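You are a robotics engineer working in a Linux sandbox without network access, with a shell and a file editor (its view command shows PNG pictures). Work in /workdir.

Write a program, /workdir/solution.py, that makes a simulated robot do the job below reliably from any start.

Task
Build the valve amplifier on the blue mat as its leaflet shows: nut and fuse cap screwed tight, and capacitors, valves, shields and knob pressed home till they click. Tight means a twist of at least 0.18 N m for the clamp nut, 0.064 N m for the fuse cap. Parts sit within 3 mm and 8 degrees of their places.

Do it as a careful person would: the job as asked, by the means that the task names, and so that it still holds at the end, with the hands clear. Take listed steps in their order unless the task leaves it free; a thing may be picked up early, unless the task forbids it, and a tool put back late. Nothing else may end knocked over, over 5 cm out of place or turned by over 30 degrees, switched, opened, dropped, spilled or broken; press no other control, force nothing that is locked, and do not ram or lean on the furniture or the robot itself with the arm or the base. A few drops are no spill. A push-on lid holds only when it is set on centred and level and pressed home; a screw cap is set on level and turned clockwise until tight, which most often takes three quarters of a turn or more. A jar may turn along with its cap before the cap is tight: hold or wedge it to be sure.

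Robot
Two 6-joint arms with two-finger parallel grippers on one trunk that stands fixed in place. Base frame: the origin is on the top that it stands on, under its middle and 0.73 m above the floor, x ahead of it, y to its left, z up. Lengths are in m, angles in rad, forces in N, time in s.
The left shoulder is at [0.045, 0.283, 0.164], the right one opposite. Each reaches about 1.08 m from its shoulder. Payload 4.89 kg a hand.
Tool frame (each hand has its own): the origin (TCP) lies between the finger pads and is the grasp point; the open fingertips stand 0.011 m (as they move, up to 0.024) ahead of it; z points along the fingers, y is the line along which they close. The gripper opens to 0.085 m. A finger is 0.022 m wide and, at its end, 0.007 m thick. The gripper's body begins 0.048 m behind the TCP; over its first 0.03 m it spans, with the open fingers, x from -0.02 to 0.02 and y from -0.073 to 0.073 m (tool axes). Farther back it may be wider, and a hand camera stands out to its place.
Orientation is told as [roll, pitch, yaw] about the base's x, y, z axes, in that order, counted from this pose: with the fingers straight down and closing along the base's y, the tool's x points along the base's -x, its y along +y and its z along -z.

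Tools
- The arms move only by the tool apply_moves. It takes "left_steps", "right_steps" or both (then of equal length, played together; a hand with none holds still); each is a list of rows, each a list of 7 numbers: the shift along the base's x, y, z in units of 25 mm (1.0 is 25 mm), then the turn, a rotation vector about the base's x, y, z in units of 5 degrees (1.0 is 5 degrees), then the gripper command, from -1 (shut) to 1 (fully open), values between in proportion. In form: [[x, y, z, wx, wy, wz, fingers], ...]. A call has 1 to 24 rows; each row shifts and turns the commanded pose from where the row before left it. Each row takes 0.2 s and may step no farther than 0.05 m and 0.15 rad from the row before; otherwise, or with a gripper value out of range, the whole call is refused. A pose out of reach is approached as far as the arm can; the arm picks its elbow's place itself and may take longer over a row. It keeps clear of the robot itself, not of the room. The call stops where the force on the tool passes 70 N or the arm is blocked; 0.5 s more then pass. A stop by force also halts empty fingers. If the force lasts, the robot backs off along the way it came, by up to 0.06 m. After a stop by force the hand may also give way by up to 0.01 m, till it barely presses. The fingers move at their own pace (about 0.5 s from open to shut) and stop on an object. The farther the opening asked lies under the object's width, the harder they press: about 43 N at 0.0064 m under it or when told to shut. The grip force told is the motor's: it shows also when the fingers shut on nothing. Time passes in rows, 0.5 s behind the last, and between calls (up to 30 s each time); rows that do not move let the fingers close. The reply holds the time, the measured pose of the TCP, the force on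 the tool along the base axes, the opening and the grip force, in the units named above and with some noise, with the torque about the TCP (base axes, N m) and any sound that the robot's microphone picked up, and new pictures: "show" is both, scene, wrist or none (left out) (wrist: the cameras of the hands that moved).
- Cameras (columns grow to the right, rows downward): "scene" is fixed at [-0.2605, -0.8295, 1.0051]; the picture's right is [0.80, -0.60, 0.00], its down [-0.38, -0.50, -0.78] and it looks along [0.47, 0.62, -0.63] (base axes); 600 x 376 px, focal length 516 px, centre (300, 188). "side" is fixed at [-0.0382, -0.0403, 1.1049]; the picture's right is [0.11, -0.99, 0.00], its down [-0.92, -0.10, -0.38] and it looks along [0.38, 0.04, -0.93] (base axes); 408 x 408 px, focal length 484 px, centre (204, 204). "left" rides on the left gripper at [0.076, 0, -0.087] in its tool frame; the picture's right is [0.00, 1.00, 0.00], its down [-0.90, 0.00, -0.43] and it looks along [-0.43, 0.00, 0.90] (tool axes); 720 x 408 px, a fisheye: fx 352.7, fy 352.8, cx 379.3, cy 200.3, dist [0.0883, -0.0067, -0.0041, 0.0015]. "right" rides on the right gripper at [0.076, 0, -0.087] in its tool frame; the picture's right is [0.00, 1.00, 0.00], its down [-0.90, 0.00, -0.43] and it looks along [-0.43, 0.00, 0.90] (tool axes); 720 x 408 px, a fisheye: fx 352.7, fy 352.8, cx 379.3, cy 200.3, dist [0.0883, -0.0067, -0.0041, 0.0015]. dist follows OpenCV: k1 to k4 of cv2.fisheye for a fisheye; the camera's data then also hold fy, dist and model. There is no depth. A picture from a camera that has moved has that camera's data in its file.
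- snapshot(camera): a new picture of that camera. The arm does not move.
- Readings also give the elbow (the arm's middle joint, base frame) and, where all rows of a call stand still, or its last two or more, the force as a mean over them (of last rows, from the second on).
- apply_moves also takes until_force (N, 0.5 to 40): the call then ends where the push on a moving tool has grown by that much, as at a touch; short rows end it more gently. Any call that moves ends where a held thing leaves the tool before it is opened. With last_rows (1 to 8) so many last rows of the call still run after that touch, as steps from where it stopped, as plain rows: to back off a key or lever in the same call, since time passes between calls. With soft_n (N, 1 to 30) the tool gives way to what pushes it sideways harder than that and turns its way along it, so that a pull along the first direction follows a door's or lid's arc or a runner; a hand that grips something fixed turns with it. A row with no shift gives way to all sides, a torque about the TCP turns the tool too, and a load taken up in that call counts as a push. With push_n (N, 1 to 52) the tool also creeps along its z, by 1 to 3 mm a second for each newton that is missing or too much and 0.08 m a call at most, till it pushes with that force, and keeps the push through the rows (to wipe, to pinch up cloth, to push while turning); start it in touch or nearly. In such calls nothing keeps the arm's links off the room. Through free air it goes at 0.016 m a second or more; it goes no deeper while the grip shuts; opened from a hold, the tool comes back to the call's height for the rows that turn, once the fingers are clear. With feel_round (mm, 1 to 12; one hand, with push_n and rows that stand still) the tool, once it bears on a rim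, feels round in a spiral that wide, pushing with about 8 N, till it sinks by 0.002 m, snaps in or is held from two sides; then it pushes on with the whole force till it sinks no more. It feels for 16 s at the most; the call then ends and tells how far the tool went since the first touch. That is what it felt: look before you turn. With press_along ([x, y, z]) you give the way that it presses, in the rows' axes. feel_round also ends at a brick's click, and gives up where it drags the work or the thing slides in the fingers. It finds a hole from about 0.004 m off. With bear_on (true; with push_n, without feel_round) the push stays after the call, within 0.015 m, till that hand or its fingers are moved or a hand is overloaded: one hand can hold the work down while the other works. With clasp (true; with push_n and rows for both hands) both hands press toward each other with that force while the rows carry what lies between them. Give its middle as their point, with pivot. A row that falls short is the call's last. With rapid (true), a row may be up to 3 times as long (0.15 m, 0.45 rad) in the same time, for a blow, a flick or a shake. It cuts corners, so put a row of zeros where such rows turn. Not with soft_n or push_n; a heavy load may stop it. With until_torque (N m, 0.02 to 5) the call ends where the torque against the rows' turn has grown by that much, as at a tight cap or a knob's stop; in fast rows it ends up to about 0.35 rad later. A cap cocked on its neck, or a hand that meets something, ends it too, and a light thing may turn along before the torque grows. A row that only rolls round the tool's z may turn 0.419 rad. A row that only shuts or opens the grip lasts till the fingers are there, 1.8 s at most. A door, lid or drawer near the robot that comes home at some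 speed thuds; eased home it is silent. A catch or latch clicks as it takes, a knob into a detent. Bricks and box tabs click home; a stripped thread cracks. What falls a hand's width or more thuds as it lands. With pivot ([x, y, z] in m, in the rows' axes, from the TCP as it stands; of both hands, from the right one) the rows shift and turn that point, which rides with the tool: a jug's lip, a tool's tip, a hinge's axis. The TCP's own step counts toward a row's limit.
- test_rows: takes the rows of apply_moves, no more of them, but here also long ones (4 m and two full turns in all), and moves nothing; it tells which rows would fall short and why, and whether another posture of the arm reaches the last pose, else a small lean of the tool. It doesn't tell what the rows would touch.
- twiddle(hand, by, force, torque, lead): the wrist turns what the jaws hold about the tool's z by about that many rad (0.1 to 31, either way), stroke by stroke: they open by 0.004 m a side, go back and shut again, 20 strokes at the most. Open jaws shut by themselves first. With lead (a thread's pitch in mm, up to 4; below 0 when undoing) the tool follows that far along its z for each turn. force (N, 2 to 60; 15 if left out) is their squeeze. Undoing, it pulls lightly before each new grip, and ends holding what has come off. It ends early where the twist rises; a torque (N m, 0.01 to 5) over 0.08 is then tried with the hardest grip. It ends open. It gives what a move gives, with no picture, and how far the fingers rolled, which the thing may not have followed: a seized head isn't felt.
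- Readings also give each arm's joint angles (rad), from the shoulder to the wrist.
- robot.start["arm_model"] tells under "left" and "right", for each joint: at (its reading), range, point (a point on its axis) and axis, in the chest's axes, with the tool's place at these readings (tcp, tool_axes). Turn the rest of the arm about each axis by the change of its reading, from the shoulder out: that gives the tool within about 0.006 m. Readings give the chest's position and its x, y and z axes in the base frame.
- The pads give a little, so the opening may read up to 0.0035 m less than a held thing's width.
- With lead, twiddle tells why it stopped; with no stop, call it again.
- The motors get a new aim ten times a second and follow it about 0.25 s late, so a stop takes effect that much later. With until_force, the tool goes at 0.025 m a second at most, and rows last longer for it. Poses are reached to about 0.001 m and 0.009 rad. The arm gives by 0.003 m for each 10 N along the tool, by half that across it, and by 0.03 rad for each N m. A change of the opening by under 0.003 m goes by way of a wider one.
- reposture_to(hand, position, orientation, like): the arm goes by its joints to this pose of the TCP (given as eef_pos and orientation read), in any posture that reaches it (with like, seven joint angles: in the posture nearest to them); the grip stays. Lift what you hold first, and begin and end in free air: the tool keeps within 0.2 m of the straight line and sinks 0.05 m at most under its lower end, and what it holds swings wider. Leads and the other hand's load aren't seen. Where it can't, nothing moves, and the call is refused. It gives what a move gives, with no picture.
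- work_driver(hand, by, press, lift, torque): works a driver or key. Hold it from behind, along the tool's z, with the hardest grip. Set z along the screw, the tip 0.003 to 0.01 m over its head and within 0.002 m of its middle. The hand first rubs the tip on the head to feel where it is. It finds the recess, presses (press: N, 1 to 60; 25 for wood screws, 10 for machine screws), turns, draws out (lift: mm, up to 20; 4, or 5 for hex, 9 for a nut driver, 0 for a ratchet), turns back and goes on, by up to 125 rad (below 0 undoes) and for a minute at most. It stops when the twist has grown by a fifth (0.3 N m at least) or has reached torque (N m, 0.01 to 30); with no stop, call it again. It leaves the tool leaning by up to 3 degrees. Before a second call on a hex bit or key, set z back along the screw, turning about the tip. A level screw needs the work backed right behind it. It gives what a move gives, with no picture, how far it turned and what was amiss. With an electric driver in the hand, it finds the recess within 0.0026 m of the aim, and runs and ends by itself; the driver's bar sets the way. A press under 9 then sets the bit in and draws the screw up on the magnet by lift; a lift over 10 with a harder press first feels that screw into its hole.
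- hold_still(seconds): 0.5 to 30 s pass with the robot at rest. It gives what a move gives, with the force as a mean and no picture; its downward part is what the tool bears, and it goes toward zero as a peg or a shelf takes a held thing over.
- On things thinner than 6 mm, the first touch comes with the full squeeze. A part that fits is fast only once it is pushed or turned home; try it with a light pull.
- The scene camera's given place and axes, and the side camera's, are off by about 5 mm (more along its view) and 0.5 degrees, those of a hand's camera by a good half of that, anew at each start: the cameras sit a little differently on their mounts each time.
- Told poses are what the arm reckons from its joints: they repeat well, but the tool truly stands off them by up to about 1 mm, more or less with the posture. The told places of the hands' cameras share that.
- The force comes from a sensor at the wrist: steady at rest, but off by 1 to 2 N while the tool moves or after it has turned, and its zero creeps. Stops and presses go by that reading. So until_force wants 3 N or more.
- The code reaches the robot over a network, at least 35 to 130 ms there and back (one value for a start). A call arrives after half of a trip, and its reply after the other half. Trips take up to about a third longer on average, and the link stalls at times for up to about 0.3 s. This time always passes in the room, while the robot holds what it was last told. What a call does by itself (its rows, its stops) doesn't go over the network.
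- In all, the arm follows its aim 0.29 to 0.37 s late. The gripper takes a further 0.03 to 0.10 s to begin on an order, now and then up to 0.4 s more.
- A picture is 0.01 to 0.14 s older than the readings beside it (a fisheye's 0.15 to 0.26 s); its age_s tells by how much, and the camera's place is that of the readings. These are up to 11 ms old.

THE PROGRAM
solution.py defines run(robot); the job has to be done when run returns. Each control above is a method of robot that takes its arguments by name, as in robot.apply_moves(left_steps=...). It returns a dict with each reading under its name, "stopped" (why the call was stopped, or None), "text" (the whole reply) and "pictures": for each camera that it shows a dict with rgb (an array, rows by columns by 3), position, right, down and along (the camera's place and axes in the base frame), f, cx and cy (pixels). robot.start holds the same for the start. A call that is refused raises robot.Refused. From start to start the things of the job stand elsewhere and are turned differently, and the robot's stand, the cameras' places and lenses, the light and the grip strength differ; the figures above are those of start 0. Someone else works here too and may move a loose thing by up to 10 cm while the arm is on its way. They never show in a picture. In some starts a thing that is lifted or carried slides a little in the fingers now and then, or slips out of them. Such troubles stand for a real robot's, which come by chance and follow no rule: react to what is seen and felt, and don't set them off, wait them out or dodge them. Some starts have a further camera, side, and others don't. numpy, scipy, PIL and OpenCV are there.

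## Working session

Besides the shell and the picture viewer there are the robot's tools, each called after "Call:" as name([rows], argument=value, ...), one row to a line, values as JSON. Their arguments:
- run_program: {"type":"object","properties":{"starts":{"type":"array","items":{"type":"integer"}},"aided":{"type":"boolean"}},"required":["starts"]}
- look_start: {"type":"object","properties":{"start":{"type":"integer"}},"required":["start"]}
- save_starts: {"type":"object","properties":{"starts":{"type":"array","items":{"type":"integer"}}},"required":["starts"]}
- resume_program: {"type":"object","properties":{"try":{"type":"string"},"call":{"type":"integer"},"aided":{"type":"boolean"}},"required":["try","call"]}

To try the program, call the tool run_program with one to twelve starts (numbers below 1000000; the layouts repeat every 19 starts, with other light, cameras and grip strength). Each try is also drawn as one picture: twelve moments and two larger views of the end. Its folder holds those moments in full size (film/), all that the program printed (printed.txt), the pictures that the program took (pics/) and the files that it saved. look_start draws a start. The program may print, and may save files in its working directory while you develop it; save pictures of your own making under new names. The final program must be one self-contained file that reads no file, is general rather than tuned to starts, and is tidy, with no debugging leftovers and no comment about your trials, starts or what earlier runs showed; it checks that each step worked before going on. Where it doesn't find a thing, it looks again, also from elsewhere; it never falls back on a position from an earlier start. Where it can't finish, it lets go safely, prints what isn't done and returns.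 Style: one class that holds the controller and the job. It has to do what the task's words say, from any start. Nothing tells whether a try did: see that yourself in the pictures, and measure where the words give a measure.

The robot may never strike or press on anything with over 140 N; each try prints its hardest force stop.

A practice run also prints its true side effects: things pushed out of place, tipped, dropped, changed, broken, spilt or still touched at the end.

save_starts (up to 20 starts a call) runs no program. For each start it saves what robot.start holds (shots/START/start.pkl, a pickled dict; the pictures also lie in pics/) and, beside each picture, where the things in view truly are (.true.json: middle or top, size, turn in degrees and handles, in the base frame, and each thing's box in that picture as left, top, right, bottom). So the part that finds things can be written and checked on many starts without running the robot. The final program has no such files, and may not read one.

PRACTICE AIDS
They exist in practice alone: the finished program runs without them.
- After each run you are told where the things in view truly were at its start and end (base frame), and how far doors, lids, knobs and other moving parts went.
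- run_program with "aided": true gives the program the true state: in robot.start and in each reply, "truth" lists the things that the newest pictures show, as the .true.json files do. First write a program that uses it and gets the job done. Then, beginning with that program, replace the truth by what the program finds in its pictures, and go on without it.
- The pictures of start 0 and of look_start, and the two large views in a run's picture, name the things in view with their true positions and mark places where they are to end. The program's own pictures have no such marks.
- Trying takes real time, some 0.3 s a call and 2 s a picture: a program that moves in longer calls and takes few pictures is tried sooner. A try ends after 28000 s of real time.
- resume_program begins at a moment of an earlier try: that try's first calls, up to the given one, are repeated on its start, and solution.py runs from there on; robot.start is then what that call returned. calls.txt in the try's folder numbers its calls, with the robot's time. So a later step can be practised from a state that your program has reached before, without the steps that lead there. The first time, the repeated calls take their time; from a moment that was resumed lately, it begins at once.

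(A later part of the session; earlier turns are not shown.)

View /workdir/pics/a.png

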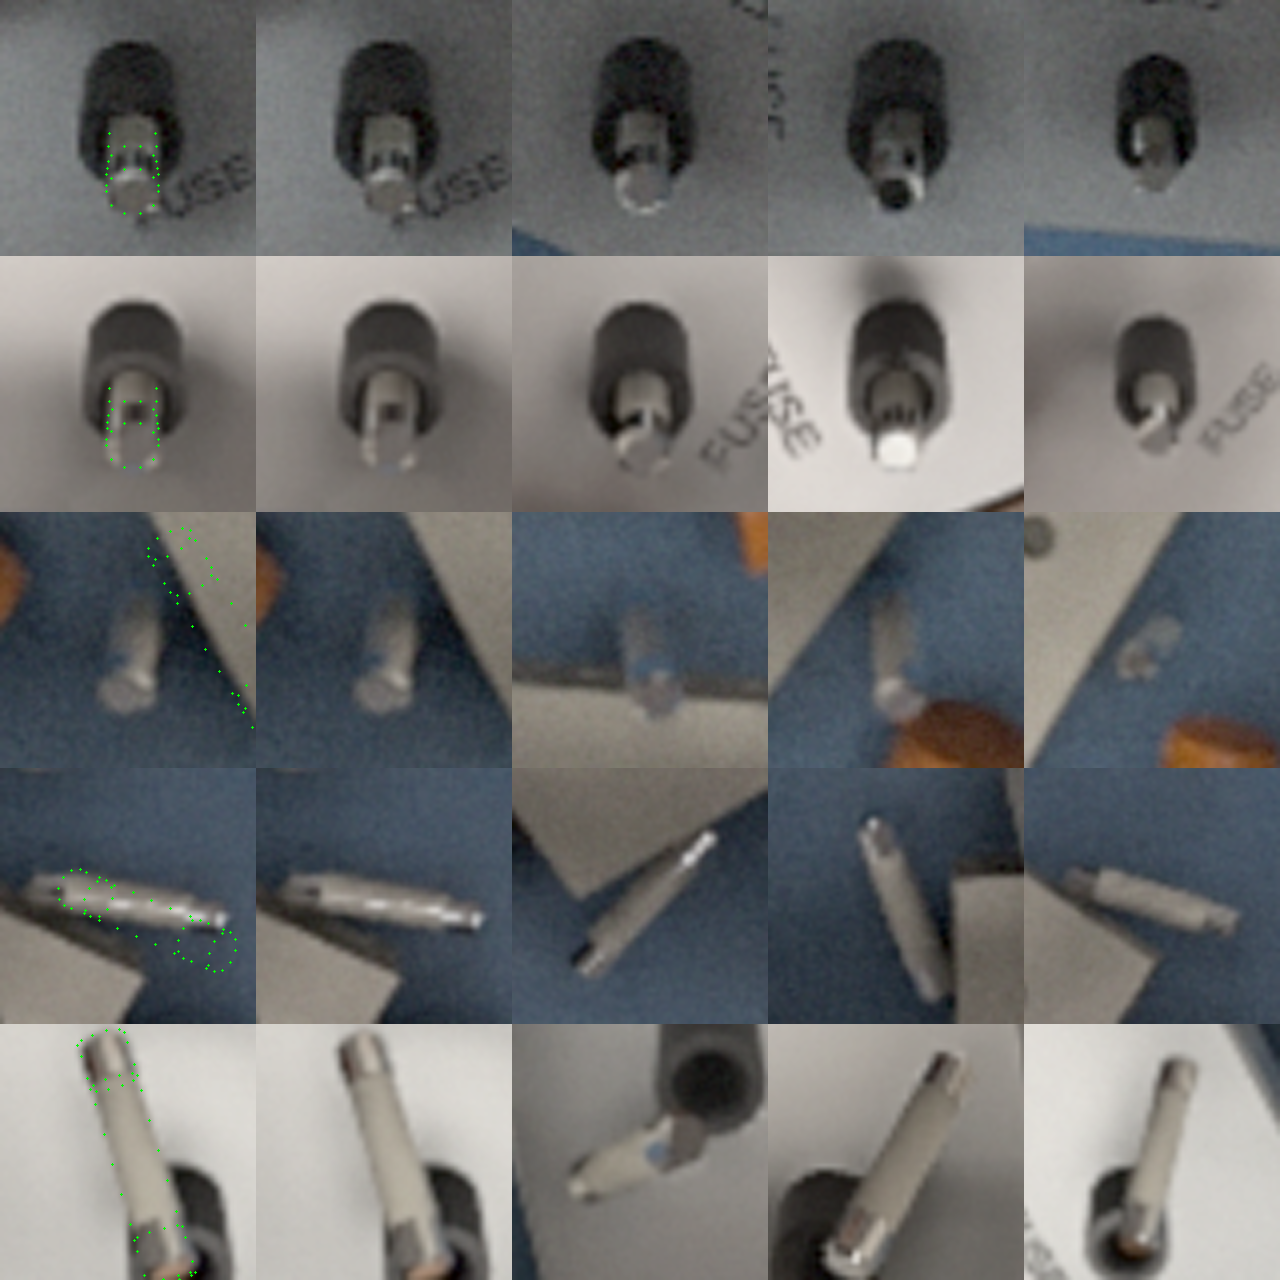

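```bash
cd /workdir; ls; wc -l dev/src/*.py; cat dev/src/00_head.py dev/src/05_models.py
```

```text
dev
pics
runs
shots
solution.py
start0
truths.py
   40 dev/src/00_head.py
   98 dev/src/05_models.py
  196 dev/src/10_geom.py
  364 dev/src/20_vision.py
  302 dev/src/30_class.py
  374 dev/src/40_find.py
  223 dev/src/50_handle.py
  211 dev/src/60_job.py
 1808 total
"""Builds the valve amplifier on the blue mat, in the order of its leaflet.

Lengths are in metres and angles in radians unless a table says otherwise.
A pose is [x, y, z, roll, pitch, yaw] of a tool, as the robot tells it.
"""
import copy
import itertools
from types import SimpleNamespace as Record

import cv2
import numpy as np
from scipy.spatial import KDTree
from scipy.spatial.transform import Rotation

MM = 0.001
UP = np.array([0.0, 0.0, 1.0])
HANDS = ("right", "left")
OTHER = {"right": "left", "left": "right"}
INWARD = {"right": 1.0, "left": -1.0}
FULL_OPENING = 0.085
PACKING = 256
LANDING_ERROR = np.array([0.0006] * 3 + [0.006] * 3)
SELF_MARGIN = 0.016
ARM_GIVE = 0.0003
MOST_LEAN = 0.92
SWINGS = (0.0, 0.5, 1.0)
CAMERA_PLACE = np.array([0.076, 0.0, -0.087])
CAMERA_ALONG = np.array([-0.43, 0.0, 0.903])
MAST_FOOT = (np.zeros(3), UP, 0.049, 0.09)
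MAST_PLATE = (np.array([-0.012, 0.0, 0.097]), np.eye(3), np.array([0.092, 0.025, 0.01]))
MAST_POLE = (np.array([0.0, 0.0, 0.1]), np.array([-0.2, 0.0, 0.9]), 0.02)

# The bench, measured from the middle of the blue mat.
MAT_HALF = np.array([0.16, 0.275])
MAT_TOP = 0.002
LEFT_WALL, FAR_WALL = 0.585, 0.37
BENCH_HALF = np.array([0.4, 0.56])
LEAFLET_FOOT, LEAFLET_SLOPE, LEAFLET_TOP = 0.167, 0.577, 0.27
LOOSE_TOP = 0.085

# Paints: mean and spread of warmth, of purple against green, and of lightness; all against the bench's.
PAINTS = {
    "mat": ((-0.35, -0.02, -0.3), (0.11, 0.15, 0.7)),
    "wood": ((0.25, 0.1, -0.45), (0.09, 0.15, 0.6)),
    "white": ((0.01, -0.01, 0.5), (0.06, 0.06, 0.3)),
    "copper": ((0.52, 0.1, -1.05), (0.26, 0.2, 0.5)),
    "orange": ((0.52, 0.03, -0.6), (0.26, 0.24, 0.55)),
    "red": ((0.22, 0.68, -1.0), (0.22, 0.2, 0.5)),
    "brass": ((0.15, -0.37, -0.8), (0.25, 0.13, 0.7)),
    "cream": ((0.08, -0.09, -0.3), (0.11, 0.08, 0.55)),
    "brown": ((0.0, 0.15, -1.3), (0.2, 0.1, 0.5)),
    "black": ((-0.1, 0.03, -1.5), (0.15, 0.08, 0.4)),
    "grey": ((-0.04, 0.02, -0.7), (0.06, 0.06, 0.35)),
    "steel": ((-0.05, 0.03, -0.3), (0.07, 0.06, 0.7)),
}

# Round things as stacks of tubes: outer radius, inner radius, from, to (all in mm), paint.
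# Glass hides nothing; an inner radius below zero makes a dome.
SHAPES = {
    "transformer": [(28, 8.3, 3.5, 24.5, "copper"), (24.5, 11, 24.5, 28, "copper")],
    "dish": [(23, 20.5, 0, 9, "steel"), (20.5, 3.3, 0, 3, "steel")],
    "nut": [(7, 3, 0, 8.3, "black"), (13.5, 3, 8.3, 20, "black")],
    "fuse": [(3.1, 0, 0, 6, "steel"), (3, 0, 6, 26, "glass"), (3.1, 0, 26, 32, "steel")],
    "fuse cap": [(10.4, 7, 0, 12, "orange"), (10.4, 0, 12, 25, "orange")],
    "capacitor": [(12.4, 0, 0, 30, "red"), (12.4, 0, 30, 33, "steel"), (12.4, 10, 33, 42, "red"),
                  (10, 0, 33, 42, "steel")],
    "small valve": [(10.3, 0, 5.5, 9.5, "black"), (10.2, 0, 9.5, 42, "glass"), (9, 0, 14, 15, "steel"),
                    (5.5, 0, 15, 36, "grey"), (10, -1, 42, 51, "steel")],
    "shield": [(13.9, 11.5, 0, 44, "brass")],
    "large valve": [(14.4, 0, 6, 23.5, "brown"), (14.2, 0, 23.5, 63, "glass"), (12.8, 0, 28, 29, "steel"),
                    (7.8, 0, 29, 58, "grey"), (14, -1, 63, 74, "steel")],
    "knob": [(14, 3.2, 0, 12, "cream"), (14, 0, 12, 17, "cream")],
    "post": [(7.6, 0, 0, 18, "black"), (3, 0, 18, 41.5, "steel")],
    "fuse holder": [(6.6, 3.7, 0, 17.3, "black")],
    "clip": [(15.7, 12.8, 0, 10, "steel")],
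    "small socket": [(11.2, 6.8, 0, 7, "cream")],
    "large socket": [(16.2, 10.2, 0, 7, "cream")],
    "shaft": [(5, 0, 0, 3.5, "steel"), (3, 0, 3.5, 14.5, "steel")],
}
EITHER_WAY_UP = ("transformer", "fuse")
ENDS_ALIKE = ("dish", "fuse cap", "shield", "knob")

# The chassis in its own frame, whose origin lies under its middle. Fixtures are in mm from the plate's middle.
CHASSIS_HALF = np.array([0.141, 0.066])
PLATE_HALF = np.array([0.1288, 0.064])
PLATE_TOP, CHEEK_TOP = 0.045, 0.046
FIXTURES = [("post", 12, 30, 0), ("fuse holder", 100, 35, 0), ("clip", -110, 38, 0), ("clip", -62, 38, 0),
            ("small socket", -50, -33, 0), ("small socket", 50, -33, 0),
            ("large socket", -106, -33, 0), ("large socket", 106, -33, 0), ("shaft", 0, -40, 0)]

# The rack in its own frame. Its holes are place and radius in mm; the fuse comes in the first.
RACK_HALF = np.array([0.1415, 0.02])
RACK_TOP, RACK_FLOOR = 0.011, 0.004
RACK_HOLES = [(-119.6, 3.7), (-64.6, 7.2), (-9.5, 7.2), (50.7, 10.6), (116.3, 10.6)]

# The leaflet's steps. Each names a part, its fixture and how it is fastened, and tells in mm how high
# the part's foot is over the plate where it meets a rim and where it is home.
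STEPS = [("transformer", "post", "rest", 18, 0),
         ("dish", "post", "rest", 42, 28),
         ("nut", "post", "screw", 42, 31),
         ("fuse", "fuse holder", "rest", 17, 0),
         ("fuse cap", "fuse holder", "screw", 17, 10.3),
         ("capacitor", "clip", "click", 10, 0),
         ("small valve", "small socket", "click", 7, 0),
         ("shield", "small socket", "click", 7, 0),
         ("large valve", "large socket", "click", 7, 0),
         ("knob", "shaft", "click", 15, 3)]

# The twist that is applied, in N m, is about half as much again as counts as tight.
THREADS = {"nut": Record(length=0.006, twist=0.27), "fuse cap": Record(length=0.003, twist=0.1)}
THREAD_PITCH = 0.001
STROKE_ROLL = 1.6

# Heights in mm at which parts may be gripped; the first is the one for fitting them.
GRIP_HEIGHTS = {"transformer": (11, 17), "dish": (6, 8, 3), "nut": (12.5, 16, 10.5), "fuse": (25, 16),
                "fuse cap": (15, 19, 10), "capacitor": (23, 33), "small valve": (24, 36), "shield": (25, 35),
                "large valve": (40, 55, 16), "knob": (8, 12, 5)}
# Points of the pads that may do the gripping: mm aside from their middle and behind their tips.
PAD_POINTS = [(0, 3), (-3.5, 3), (3.5, 3), (-7, 3), (7, 3), (-9.5, 1.5), (9.5, 1.5)]

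# Likely errors of place and turn before a fit.
CAMERA_LEEWAY = np.array([0.002, 0.002, 0.003, 0.004, 0.004, 0.004, 0.5, 0.5, 0.001, 0.001])
SWAY_LEEWAY = np.array([0.0005, 0.0005, 0.0005, 0.002, 0.002, 0.002])
FLAT_LEEWAY = np.array([0.01, 0.01, 1e-5, 1e-5, 1e-5, 0.05])
TIPPED_LEEWAY = np.array([0.01, 0.01, 0.001, 0.02, 0.02, 0.05])
NEAR_LEEWAY = np.array([0.003, 0.003, 1e-5, 1e-5, 1e-5, 0.005])

# Scores from which a thing counts as seen anywhere, where it is looked for, and where it was before.
SURE, LIKELY, FAINT = 0.4, 0.28, 0.17

# Degrees from the upright at which loose parts are looked for.
TILTS = (0, 40, 90, 180)
FINE_TILTS = (0, 20, 40, 55, 68, 80, 90, 100, 115, 135, 160, 180)

# What the hands look at to survey the bench: x and y from the mat's middle, and the yaw.
SURVEY = {"left": [(-0.03, 0.33, -1.6), (-0.05, 0.12, -1.6), (-0.05, -0.1, -1.6), (0.06, 0.1, 0.0), (0.0, 0.32, 1.1)],
          "right": [(0.06, -0.15, 0.0), (-0.05, -0.29, 1.6), (-0.07, -0.06, 1.6), (-0.07, 0.2, 1.6),
                    (-0.24, 0.12, 2.7), (-0.24, -0.15, 3.6)]}
```

```bash
cd /workdir; cat dev/src/10_geom.py dev/src/20_vision.py; cat dev/u1.py
```

```text
def unit(v):
    return v / (np.linalg.norm(v, axis=-1, keepdims=True) + 1e-12)


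def wrap(angle):
    return (angle + np.pi) % (2 * np.pi) - np.pi


def heading(angle):
    """The level unit vector at this angle."""
    return np.stack([np.cos(angle), np.sin(angle), np.zeros_like(angle)], -1)


def yawed(angle):
    return Rotation.from_rotvec(angle * UP).as_matrix()


def tool_axes(pose):
    """The tool's axes as the columns of a matrix, for one pose or a list of them."""
    return Rotation.from_euler("xyz", np.asarray(pose)[..., 3:]).as_matrix() * [-1.0, 1.0, -1.0]


def pose_of(place, axes):
    angles = (np.arctan2(axes[..., 2, 1], -axes[..., 2, 2]), np.arcsin(np.clip(axes[..., 2, 0], -1, 1)),
              np.arctan2(-axes[..., 1, 0], -axes[..., 0, 0]))
    return np.concatenate([place, np.stack(angles, -1)], -1)


def pose_with(point, place, yaw, pitch=0.0):
    """The pose that brings a point of the tool frame to a place in the base frame."""
    pose = np.array([0.0, 0.0, 0.0, 0.0, pitch, yaw])
    pose[:3] = place - tool_axes(pose) @ point
    return pose


def is_endwise(hold):
    return abs(hold.axis[1]) > 0.7


def width_of(hold):
    """How wide a part is between the fingers."""
    return hold.kind.height if is_endwise(hold) else 2 * hold.kind.radius


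def cross_axis(hold):
    """The axis of the tool that is sure to run across a part held so."""
    return np.eye(3)[0 if is_endwise(hold) else 1]


def pose_holding(hold, target, across):
    """The pose that brings a held part to a target's pose, with the tool's cross axis near each way given."""
    frames = []
    for along, second in ((target.axis, across), (hold.axis, cross_axis(hold))):
        third = unit(np.cross(along, second))
        frames.append(np.stack([along + 0 * third, np.cross(third, along), third], -1))
    axes = frames[0] @ frames[1].T
    return pose_of(target.foot - axes @ hold.foot, axes)


def shifted(pose, by):
    return np.concatenate([pose[:3] + by, pose[3:]])


def turned(pose, angle):
    return np.append(pose[:5], pose[5] + angle)


def rolled(pose, angles):
    """A pose turned by each of these angles about the tool's own axis, anticlockwise as seen from behind."""
    return np.array([pose_of(pose[:3], tool_axes(pose) @ yawed(-angle)) for angle in angles])


def between(start, goal, step=0.04, turn=0.14):
    """Poses in even steps from start to goal, both included."""
    way = goal - start
    count = max(np.linalg.norm(way[:3]) / step, (np.hypot(way[4], way[5]) + abs(way[3])) / turn, 1)
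    return np.linspace(start, goal, int(np.ceil(count)) + 1)


def fingertip(opening):
    """How far the fingertips stand ahead of the TCP: they swing on an arc."""
    return np.sqrt(0.0571 ** 2 - (opening / 2 - 0.0049) ** 2) - 0.0328


def hand_spheres(opening):
    """The hand as spheres [x, y, z, radius] in the tool frame."""
    half, tip = opening / 2 / MM, fingertip(opening) / MM
    knuckle, crank = np.array([half + 22, tip - 50]), np.array([57, -58 - 0.5 * half])
    spheres = [(0, 0, -64, 18), (55, 0, -112, 11), (-42, 0, -92, 17), (-42, 0, -108, 17),
               (0, 0, -122, 42), (0, 0, -160, 42)]
    for side in (-1, 1):
        for x, back in itertools.product((-11, -4, 4, 11), (0, 7, 17, 27, 37)):
            spheres += [(x, side * (half + out), tip - back, 0) for out in (0, 13 if back else 7)]
        for x in (-7, 7):
            spheres.append((x, side * (half + 11), tip - 48, 11))
            spheres += [(x, side * y, z, 12) for y, z in np.linspace(knuckle, crank, 4)]
        spheres += [(0, side * 24, -76, 19), (84, side * 8, -96, 19)]
    return np.array(spheres) * MM


def all_round(axis, count):
    """Unit vectors in even steps round an axis; the first is level."""
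    return Rotation.from_rotvec(np.arange(count)[:, None] * 2 * np.pi / count * axis).apply(
        heading(np.arctan2(axis[1], axis[0]) + np.pi / 2))


def part_spheres(part):
    """Points on a part's mantle, as spheres without radius."""
    ring = all_round(part.axis, 8) * part.kind.radius
    points = part.foot + np.linspace(0, part.kind.height, 5)[:, None, None] * part.axis + ring
    return np.pad(points.reshape(-1, 3), ((0, 0), (0, 1)))


def placed(poses, spheres):
    """The middles of spheres of the tool frame in the base frame, for each pose."""
    return poses[:, None, :3] + spheres[:, :3] @ tool_axes(poses).swapaxes(1, 2)


def lowest(poses, spheres):
    return (placed(poses, spheres)[..., 2] - spheres[:, 3]).min(1)


def box_gap(points, middle, axes, half):
    """Signed distance of points from a box."""
    q = np.abs((points - middle) @ axes) - half
    return np.linalg.norm(np.maximum(q, 0), axis=-1) + np.minimum(q.max(-1), 0)


def cylinder_gap(points, foot, axis, radius, length):
    """Signed distance of points from a cylinder with flat ends."""
    d = points - foot
    along = d @ axis
    out = np.sqrt(np.maximum((d * d).sum(-1) - along ** 2, 0)) - radius
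    beyond = np.abs(along - length / 2) - length / 2
    return np.hypot(np.maximum(out, 0), np.maximum(beyond, 0)) + np.minimum(np.maximum(out, beyond), 0)


def capsule_gap(points, a, b, radius):
    """Signed distance of points from a capsule; a and b broadcast against the points."""
    way, d = b - a, points - a
    share = np.clip((d * way).sum(-1) / (way * way).sum(-1), 0, 1)
    return np.linalg.norm(d - share[..., None] * way, axis=-1) - radius


def mast_gap(points):
    """Distance from the mast between the arms: its foot, its plate and its pole."""
    return np.minimum.reduce([cylinder_gap(points, *MAST_FOOT), box_gap(points, *MAST_PLATE),
                              capsule_gap(points, *MAST_POLE)])


def slab(thing, half, height):
    """The box (middle, axes, half size) of a flat thing that stands on its foot."""
    return thing.foot + height / 2 * thing.axes[:, 2], thing.axes, np.append(half, height / 2)


def lens_radius(angle, k):
    a2 = angle * angle
    return angle * (1 + a2 * (k[0] + a2 * (k[1] + a2 * (k[2] + a2 * k[3]))))


def project(view, points):
    """Pixels of points of the base frame in a hand camera's picture."""
    q = (points - view.place) @ view.axes
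    off = np.hypot(q[..., 0], q[..., 1]) + 1e-9
    scale = lens_radius(np.minimum(np.arctan2(off, q[..., 2]), 1.5), view.dist) / off
    return q[..., :2] * scale[..., None] * view.focal + view.centre


def rays(view, pixels):
    """Unit directions in the base frame along which these pixels look."""
    m = (pixels - view.centre) / view.focal
    angles = np.linspace(0, 1.5, 300)
    angle = np.interp(np.linalg.norm(m, axis=-1), lens_radius(angles, view.dist), angles)[..., None]
    return np.concatenate([unit(m) * np.sin(angle), np.cos(angle)], -1) @ view.axes.T


def packed(image):
    """An image in whole numbers, to save memory."""
    return np.clip(image * PACKING, -32000, 32000).astype(np.int16)


def sample(image, pixels):
    """Interpolated values of an image at an array of pixels; zero outside it."""
    flat = pixels.reshape(-1, 2).astype(np.float32)
    width = min(max(len(flat), 1), 2048)
    grid = np.zeros((len(flat) // width + 1, width, 2), np.float32)
    grid.reshape(-1, 2)[:len(flat)] = flat
    values = cv2.remap(image, grid, None, cv2.INTER_LINEAR) / np.float32(PACKING if image.dtype == np.int16 else 1)
    return values.reshape((-1,) + image.shape[2:])[:len(flat)].reshape(pixels.shape[:-1] + image.shape[2:])


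def level_grid(low, high, cell, z):
    x, y = np.meshgrid(np.arange(low[0], high[0], cell), np.arange(low[1], high[1], cell), indexing="ij")
    return np.stack([x, y, np.full_like(x, z)], -1)


def round_kind(name):
    """A round thing's size, and the points by which it is known in a picture.

    Points are [toward the camera, sideways, along the axis]. For each slant of
    the line of sight, a table tells which of them the thing itself hides.
    """
    tubes = SHAPES[name]

    def paint_at(points):
        out, z = np.hypot(points[..., 0], points[..., 1]), points[..., 2]
        found = np.full(z.shape, -1)
        for outer, inner, low, high, paint in tubes:
            bulge = np.sqrt(np.clip(1 - ((z - low) / (high - low)) ** 2, 0, 1)) if inner < 0 else 1
            if paint != "glass":
                found[(out < outer * bulge) & (out >= inner) & (z >= low) & (z < high)] = list(PAINTS).index(paint)
        return found

    def seen(points):
        slants = np.linspace(0, np.pi, 37)
        sight = np.stack([np.sin(slants), 0 * slants, np.cos(slants)], -1)
        line = np.arange(0.8, 60, 0.8)[:, None, None, None] * sight[:, None] + np.array(points)
        return (paint_at(line) >= 0).sum(0) < 1

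    edges, spots, domes = [], [], []
    rings = {(r, z) for outer, inner, low, high, paint in tubes if inner >= 0 and paint != "glass"
             for r in (outer, inner) for z in (low, high) if r > 0}
    for r, z in sorted(rings):
        a, b, c, d = paint_at(np.array([[r + dr, 0, z + dz] for dr in (-0.2, 0.2) for dz in (-0.2, 0.2)]))
        if (a, b) != (c, d) and (a, c) != (b, d):
            count = 2 * int(np.clip(r, 5, 14))
            for out in heading((np.arange(count) + 0.5) * 2 * np.pi / count):
                edges.append((r * out + z * UP, np.cross(UP, out) * 2 * np.pi * r / count))
    for outer, inner, low, high, paint in tubes:
        if inner < 0:
            domes.append((outer * MM, low * MM, (high - low) * MM))
            spots.append((0, 0, high - 0.2))
            continue
        count = int(np.ceil((high - low) / 4.5))
        for z in low + (np.arange(count) + 0.5) * (high - low) / count:
            faint = 0.4 if paint == "glass" else 1.0
            edges += [((0, side * outer, z), faint * (high - low) / count * UP) for side in (-1, 1)]
        if paint != "glass":
            count = round((high - low) / 9)
            spots += [(outer - 0.2) * heading(angle) + (low + (k + 0.5) * (high - low) / count) * UP
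                      for k in range(count) for angle in (-0.7, 0.0, 0.7)]
            if outer - inner > 3:
                spots += [(outer + inner) / 2 * heading(k * np.pi / 2) + z * UP
                          for k in range(4) for z in (low + 0.2, high - 0.2)]
    points, tangents = np.array(edges, float).swapaxes(0, 1)
    spots = np.array(spots)
    paints = np.array(list(PAINTS.values()))[paint_at(spots)]
    return Record(name=name, radius=max(t[0] for t in tubes) * MM, height=max(t[3] for t in tubes) * MM,
                  wall=max(t[0] + t[1] for t in tubes) / 2 * MM,
                  points=points * MM, tangents=tangents * MM, points_seen=seen(points), domes=domes,
                  spots=spots * MM, spots_seen=seen(spots), paint=(paints[:, 0], paints[:, 1]))


KINDS = {name: round_kind(name) for name in SHAPES}


def facing(kind, feet, axes, camera):
    """Frames (as rows) of round things, turned toward the camera, and the slant of its line of sight."""
    sight = unit(camera - feet - kind.height / 2 * axes)
    sideways = unit(np.cross(axes, sight + 1e-7))
    slant = np.arccos(np.clip((sight * axes).sum(-1), -1, 1))
    return np.stack([np.cross(sideways, axes), sideways, axes], -2), slant


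def slant_row(slant):
    return np.rint(slant * 36 / np.pi).astype(int)


def round_outline(kind, feet, axes, camera, stride=1):
    """Edge points and their tangents, for a list of poses. Tangents of hidden points are zero."""
    frames, slant = facing(kind, feet, axes, camera)
    tangents = kind.tangents[::stride] * kind.points_seen[slant_row(slant), ::stride, None]
    points = np.broadcast_to(kind.points[::stride], tangents.shape)
    for radius, low, rise in kind.domes:
        angle = np.linspace(-1.4, 1.4, 9)[::min(stride, 4), None]
        far = unit(np.stack([-np.cos(slant) / rise, 0 * slant, np.sin(slant) / radius], -1))[:, None]
        sideways, scale = np.array([0.0, 1.0, 0.0]), np.array([radius, radius, rise])
        points = np.concatenate([points, (np.cos(angle) * far + np.sin(angle) * sideways) * scale + low * UP], 1)
        tangents = np.concatenate([tangents, (np.cos(angle) * sideways - np.sin(angle) * far) * scale * 0.35], 1)
    return feet[:, None] + points @ frames, tangents @ frames


def rectangle_outline(low, high, z, step=0.006):
    """Edge points and tangents of a level rectangle."""
    corners = np.array([[*low, z], [high[0], low[1], z], [*high, z], [low[0], high[1], z], [*low, z]])
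    knots = np.concatenate([np.linspace(a, b, int(np.linalg.norm(b - a) / step) + 1, endpoint=False)
                            for a, b in zip(corners, corners[1:])] + [corners[:1]])
    return (knots[1:] + knots[:-1]) / 2, np.diff(knots, axis=0)


def circle_outline(middle, radius):
    out = heading(np.arange(16) * np.pi / 8)
    return middle + radius * out, np.cross(UP, out) * radius * np.pi / 8


def mounted(chassis, fixture):
    """A fixture, or a part that is home, as it stands on the chassis."""
    foot = chassis.foot + chassis.axes @ (np.multiply(fixture[1:], MM) + PLATE_TOP * UP)
    return Record(kind=KINDS[fixture[0]], foot=foot, axis=chassis.axes[:, 2])


def uncovered(fixtures):
    """Those fixtures on which nothing wider has been put since."""
    return [one for k, one in enumerate(fixtures) if not any(
        later[1:3] == one[1:3] and KINDS[later[0]].radius > KINDS[one[0]].radius for later in fixtures[k + 1:])]


def outline(thing, camera):
    """Edge points and tangents of a round part, or of a flat thing with its fixtures."""
    if hasattr(thing, "kind"):
        points, tangents = round_outline(thing.kind, thing.foot[None], thing.axis[None], camera)
        return points[0], tangents[0]
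    pieces = [(thing.foot + points @ thing.axes.T, tangents @ thing.axes.T) for points, tangents in thing.edges]
    pieces += [outline(mounted(thing, fixture), camera) for fixture in uncovered(thing.fixtures)]
    return tuple(np.concatenate(column) for column in zip(*pieces))


def moved(thing, shift, turn=np.eye(3)):
    """A copy of a thing, turned about its foot and shifted."""
    other = copy.copy(thing)
    other.foot = thing.foot + shift
    if hasattr(thing, "kind"):
        other.axis = turn @ thing.axis
    else:
        other.axes = turn @ thing.axes
    return other


def box_range(origin, ways, middle, axes, half):
    """How far rays run before they meet a box."""
    start, way = (origin - middle) @ axes, ways @ axes + 1e-9
    entry = ((-np.sign(way) * half - start) / way).max(-1)
    leave = ((np.sign(way) * half - start) / way).min(-1)
    return np.where((entry < leave) & (entry > 0), entry, 9.0)


def cylinder_range(origin, ways, foot, axis, radius, length):
    """How far rays run before they meet a cylinder."""
    start = origin - foot
    height, climb = start @ axis, ways @ axis + 1e-9
    spread, nearing = 1 + 1e-6 - climb ** 2, climb * height - ways @ start
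    root = np.sqrt(np.maximum(nearing ** 2 - spread * (start @ start - height ** 2 - radius ** 2), 0))
    entry = np.maximum((nearing - root) / spread, (length * (climb < 0) - height) / climb)
    leave = np.minimum((nearing + root) / spread, (length * (climb > 0) - height) / climb)
    return np.where((entry < leave) & (entry > 0), entry, 9.0)


def develop(view):
    """Adds to a view its colours, its gradients and how strongly and which way its edges run."""
    smooth = cv2.GaussianBlur(view.rgb.astype(np.float32), None, 0.9)
    red, green, blue = np.moveaxis(np.log(smooth + 6), -1, 0)
    view.tint = packed(np.stack([(red - blue) / 2, red + blue - 2 * green, np.log(smooth.mean(-1) + 6)], -1))
    channels = smooth @ np.float32([[0.33, 0.35, 0.2], [0.34, -0.35, 0.2], [0.33, 0.0, -0.4]])
    dx, dy = (cv2.Scharr(channels, -1, *order) / 32 for order in ((1, 0), (0, 1)))
    strength = np.sqrt((dx * dx + dy * dy).sum(-1))
    noise = np.percentile(strength, 35) + 0.004 * np.median(smooth)
    view.dx, view.dy = packed(dx / noise), packed(dy / noise)
    twice = np.stack([(dx * dx - dy * dy).sum(-1), 2 * (dx * dy).sum(-1)], -1)
    sharp = twice / (strength ** 2 + (2.5 * noise) ** 2)[..., None]
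    scale = float(view.focal[0] * MM / np.clip(view.place[2], 0.15, 0.45))
    view.sharp, view.broad = packed(sharp), packed(cv2.GaussianBlur(sharp, None, 1.4 * scale))
    around = cv2.GaussianBlur(np.dstack([sharp, np.linalg.norm(sharp, axis=-1)]), None, 10 * scale)
    view.busy = packed(around[..., 2] - np.linalg.norm(around[..., :2], axis=-1))


def likeness(view, pixels, paint):
    """From 0 to 1, how much these pixels look like a paint."""
    mean, spread = paint
    return 1 / (1 + 0.12 * (((sample(view.tint, pixels) - view.white - mean) / spread) ** 2).sum(-1)) ** 3


def in_sight(view, points):
    """Pixels of points, and whether the picture shows them."""
    pixels = project(view, points)
    inside = ((pixels > 3) & (pixels < np.array(view.rgb.shape[1::-1]) - 4)).all(-1)
    return pixels, inside & (np.linalg.norm(points - view.place, axis=-1) < sample(view.depth, pixels / 4) + 0.004)


def traced(view, points, tangents):
    """An outline in a picture: its pixels, its normals, and the length in sight that each point stands for."""
    pixels, shown = in_sight(view, points)
    run = (project(view, points + 0.1 * tangents) - pixels) * 10
    return pixels, unit(run)[..., ::-1] * [1, -1], np.linalg.norm(run, axis=-1) * shown


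def edge_support(field, pixels, normals):
    """From -1 to 1, how well the picture's edges run along an outline at each of its points."""
    values, (nx, ny) = sample(field, pixels), np.moveaxis(normals, -1, 0)
    return values[..., 0] * (nx * nx - ny * ny) + values[..., 1] * 2 * nx * ny


def edge_offsets(view, thing, reach):
    """Finds the picture's edges near a thing's outline, within about this many metres.

    Gives the outline's points, how many pixels each lies off its edge, how that changes
    as the point moves, and how much the match is worth.
    """
    points, tangents = outline(thing, view.place)
    pixels, normals, length = traced(view, points, tangents)
    points, pixels, normals, length = (a[length > 0.5] for a in (points, pixels, normals, length))
    slopes = np.stack([((project(view, points + 1e-4 * e) - pixels) * normals).sum(1) for e in np.eye(3)], 1) * 1e4
    span = np.maximum(reach * np.linalg.norm(slopes, axis=1), 2.0)[:, None]
    steps = np.linspace(-1.3, 1.3, 27) * span
    line = pixels[:, None] + steps[..., None] * normals[:, None]
    band = line + np.array([-2, 0, 2])[:, None, None, None] * (normals[:, None, ::-1] * [1, -1])
    across = sample(view.dx, band) * normals[:, :1, None] + sample(view.dy, band) * normals[:, 1:, None]
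    response = np.linalg.norm(across.mean(0), axis=-1)
    before, at, after = response[:, :-2], response[:, 1:-1], response[:, 2:]
    merit = ((at > before) & (at >= after)) * at ** 2 / (at ** 2 + 9) * np.exp(-(steps[:, 1:-1] / span) ** 2)
    best = np.arange(len(points)), (merit * np.sqrt(at)).argmax(1)
    fine = (after - before)[best] / (2 * (2 * at - before - after)[best] + 1e-6)
    offsets = steps[:, 1:-1][best] + np.clip(fine, -1, 1) * 0.1 * span[:, 0]
    return Record(points=points, pixels=pixels, normals=normals, offsets=offsets, slopes=slopes,
                  worth=merit[best] * np.minimum(length / 6, 1), span=span[:, 0])


def camera_slopes(view, match):
    """How matched points shift along their normals with each of the camera's errors."""
    from_centre = match.pixels - view.centre
    zoom = (from_centre * match.normals).sum(1)
    return np.column_stack([-match.slopes @ view.axes, -np.cross(match.points - view.place, match.slopes) @ view.axes,
                            match.normals, zoom, zoom * ((from_centre / view.focal) ** 2).sum(1)])


def outline_score(views, thing):
    """From 0 to 1, how much of a thing's outline the pictures bear out."""
    total = weight = 0.0
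    for view in views:
        pixels, normals, length = traced(view, *outline(thing, view.place))
        total += (edge_support(view.sharp, pixels, normals) * length).sum()
        weight += length.sum()
    return total / (weight + 30)


def end_evidence(views, part):
    """In the pictures that show one of a part's ends: the pixels of its edges that are there, less those that are not."""
    total = 0.0
    for view in views:
        if abs(unit(view.place - middle_of(part)) @ part.axis) > 0.42:
            pixels, normals, length = traced(view, *outline(part, view.place))
            total += ((edge_support(view.sharp, pixels, normals) - 0.2) * length).sum()
    return total


def upended(part):
    return Record(kind=part.kind, foot=part.foot + part.kind.height * part.axis, axis=-part.axis)


def resemblance(views, kind, feet, axes, field="sharp", stride=1):
    """From 0 to 1, how well the pictures bear out a part's outline and colours at each of its poses."""
    edge, edge_weight, colour, colour_weight = np.zeros((4, len(feet)))
    middles = feet + kind.height / 2 * axes
    for view in views:
        sight = middles - view.place
        distance = np.linalg.norm(sight, axis=1)
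        near = np.flatnonzero((distance < 0.5) & (np.abs(project(view, middles) / view.centre - 1) < 1.1).all(1))
        pixels, normals, length = traced(view, *round_outline(kind, feet[near], axes[near], view.place, stride))
        edge[near] += (edge_support(getattr(view, field), pixels, normals) * length).sum(1) * stride
        edge_weight[near] += length.sum(1) * stride
        frames, slant = facing(kind, feet[near], axes[near], view.place)
        pixels, shown = in_sight(view, feet[near, None] + kind.spots @ frames)
        weight = (shown & kind.spots_seen[slant_row(slant)]) / distance[near, None]
        colour[near] += (likeness(view, pixels, kind.paint) * weight).sum(1)
        colour_weight[near] += weight.sum(1)
    return edge / (edge_weight + 30 + 4 * len(views)) * np.sqrt(np.minimum((colour + 0.3) / (colour_weight + 1) / 0.45, 1))


def score_of(views, part):
    return resemblance(views, part.kind, part.foot[None], part.axis[None])[0]


def leaning(tilts, count=24):
    """Axes that lean from the upright by these angles in degrees, all round."""
    return np.array([np.sin(tilt) * heading(k * 2 * np.pi / count) + np.cos(tilt) * UP
                     for tilt in np.radians(tilts) for k in range(count if np.sin(tilt) > 0.01 else 1)])


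def resting_foot(kind, places, axes):
    """Where the feet of parts are that rest with their middles over these places."""
    upright = np.abs(axes[..., 2:])
    height = upright * kind.height / 2 + np.sqrt(np.maximum(1 - upright ** 2, 0)) * kind.radius
    return places + height * UP - kind.height / 2 * axes


def middle_of(part):
    return part.foot + part.kind.height / 2 * part.axis


def cylinder_of(part):
    return part.foot, part.axis, part.kind.radius, part.kind.height


def part_gap(points, part):
    return cylinder_gap(points, *cylinder_of(part))


def body_points(part):
    """Points spread through a part's wall."""
    line = part.foot + np.linspace(0.1, 0.9, 5)[:, None, None] * part.kind.height * part.axis
    return (line + all_round(part.axis, 8) * part.kind.wall).reshape(-1, 3)


def share_within(part, other):
    return (part_gap(body_points(part), other) < 0).mean()


def overlap(a, b):
    """Whether two parts would take up the same room."""
    return max(share_within(a, b), share_within(b, a)) > 0.12


def level_distance(a, b):
    return np.linalg.norm((a - b)[..., :2], axis=-1)


def carried(hold, pose):
    """A part that is held so in the tool frame, as it stands in the base frame."""
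    axes = tool_axes(pose)
    return Record(kind=hold.kind, foot=pose[:3] + axes @ hold.foot, axis=axes @ hold.axis)


def gripped(part, pose):
    """A part in the tool frame, as the fingers square and centre it."""
    axes = tool_axes(pose)
    axis = part.axis @ axes
    axis = unit(axis * ([0, 1, 0] if abs(axis[1]) > 0.7 else [1, 0, 1]))
    middle = (middle_of(part) - pose[:3]) @ axes * [1, 0, 1]
    return Record(kind=part.kind, foot=middle - part.kind.height / 2 * axis, axis=axis)


def side_hold(kind, slant=0.0, rank=0, aside=0.0, depth=3.0):
    """A hold on a part's mantle, at a point of the pads that lies so many mm aside and behind their tips."""
    axis = np.array([np.sin(slant), 0.0, -np.cos(slant)])
    point = np.array([aside * MM, 0.0, fingertip(2 * kind.radius) - depth * MM])
    return Record(kind=kind, foot=point - GRIP_HEIGHTS[kind.name][rank] * MM * axis, axis=axis)


def detour_holds(part):
    """Other ways to hold a part, only to set it down elsewhere, with what each costs; the cheapest first.

    A hold costs more if it does not let the part be stood up, and most if it does not let it be laid down either.
    """
    kind, holds = part.kind, []
    spheres = hand_spheres(2 * kind.radius)
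    for slant, rank, (aside, depth) in itertools.product(
            np.radians(np.arange(-150, 151, 10)), range(len(GRIP_HEIGHTS[kind.name])), PAD_POINTS):
        lean = abs(abs(slant) - np.arccos(np.clip(part.axis[2], -1, 1)))
        if lean < MOST_LEAN:
            cost = 0.7 * slant ** 2 + 0.3 * lean ** 2 + 0.15 * rank + 0.004 * aside ** 2
            hold = side_hold(kind, slant, rank, aside, depth)
            ups = np.array([hold.axis, np.sign(slant) * np.cross([0, 1, 0], hold.axis)])
            over_ground = ((spheres[:, :3] - hold.foot) @ ups.T - 1.2 * spheres[:, 3:]).min(0) + [0, kind.radius]
            can_stand, can_lie = (over_ground > 0.0008) & (-ups[:, 2] > np.cos(MOST_LEAN))
            holds.append((cost + (0.0 if can_stand else 2.0 if can_lie else 5.0), hold))
    if abs(part.axis[2]) < 0.2:
        for side, aside in itertools.product((-1, 1), (0, -8, 8)):
            axis, middle = side * np.eye(3)[1], np.array([aside * MM, 0, fingertip(kind.height) - kind.radius / 2])
            holds.append((4.0 + 0.008 * aside ** 2, Record(kind=kind, foot=middle - kind.height / 2 * axis, axis=axis)))
    return sorted(holds, key=lambda option: option[0])
from rl import *
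def one(a):
    s,call,name=a.split(':'); call=int(call); R=Run(s); out=[a]
    k0=min(k for k in R.d['states'] if k>=call); b=R.at(k0)
    ns=[]
    for n,v in enumerate(R.V):
        if v['call']>call:
            if 'survey' in v['tag'] and 'examine' not in v['tag']: ns.append(n)
            elif ns: break
    vs=[R.view(n,b) for n in ns]; k=KINDS[name]
    T=[t for v in vs for t in v.truth if TRUE.get(t['name'])==name]; t=min(T,key=lambda t:np.linalg.norm(b.last_seen[name]-t['centre'])) if name in b.last_seen else max(T,key=lambda t:t['tilt']); P=np.array(t['centre'])
    if not call: b.parts=[]
    b.shade(vs); b.take_stock(vs); b.examined=[]
    G=b.guess_at(vs,k); out.append('true %s t%d last %s'%(P*1e3,t['tilt'],b.last_seen.get(name)))
    seen=[]
    for g in G:
        if all(np.linalg.norm(middle_of(g)-middle_of(o))>0.018 for o in seen): seen.append(g)
    out.append(' '.join(('*' if np.linalg.norm(middle_of(g)-P)<0.006 else '')+'%.2f'%g.score for g in seen[:14]))
    E=[]
    for n in range(ns[-1]+1,len(R.V)):
        if 'examine' not in R.V[n]['tag']: break
        v=R.V[n]
        if np.linalg.norm(np.cross(P-v['told_place'],v['told_axes'][:,2]))<0.02: E.append(R.view(n,b))
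    best=min(G,key=lambda g:np.linalg.norm(middle_of(g)-P))
    if E: r=b.refit(E[:3],best,0); out.append('refit %s %s %.2f'%([v.n for v in E],(middle_of(r)-P)*1e3,r.score))
    V=sorted(E[:3]+vs,key=lambda v:np.linalg.norm(v.place-P)+np.linalg.norm(project(v,P)-v.centre)/2000)[:4]
    return '\n  '.join(out),[overlay(v,[best]*(i==0),4,(project(v,P),32)) for i,v in enumerate([V[0]]+V)]
if __name__=='__main__':
    from multiprocessing import Pool
    ims=[]
    for o,i in Pool(2).imap(one,sys.argv[1:]): print(o,flush=True); ims+=i
    mont(ims,'/workdir/pics/a.png',5,rot=False)
```

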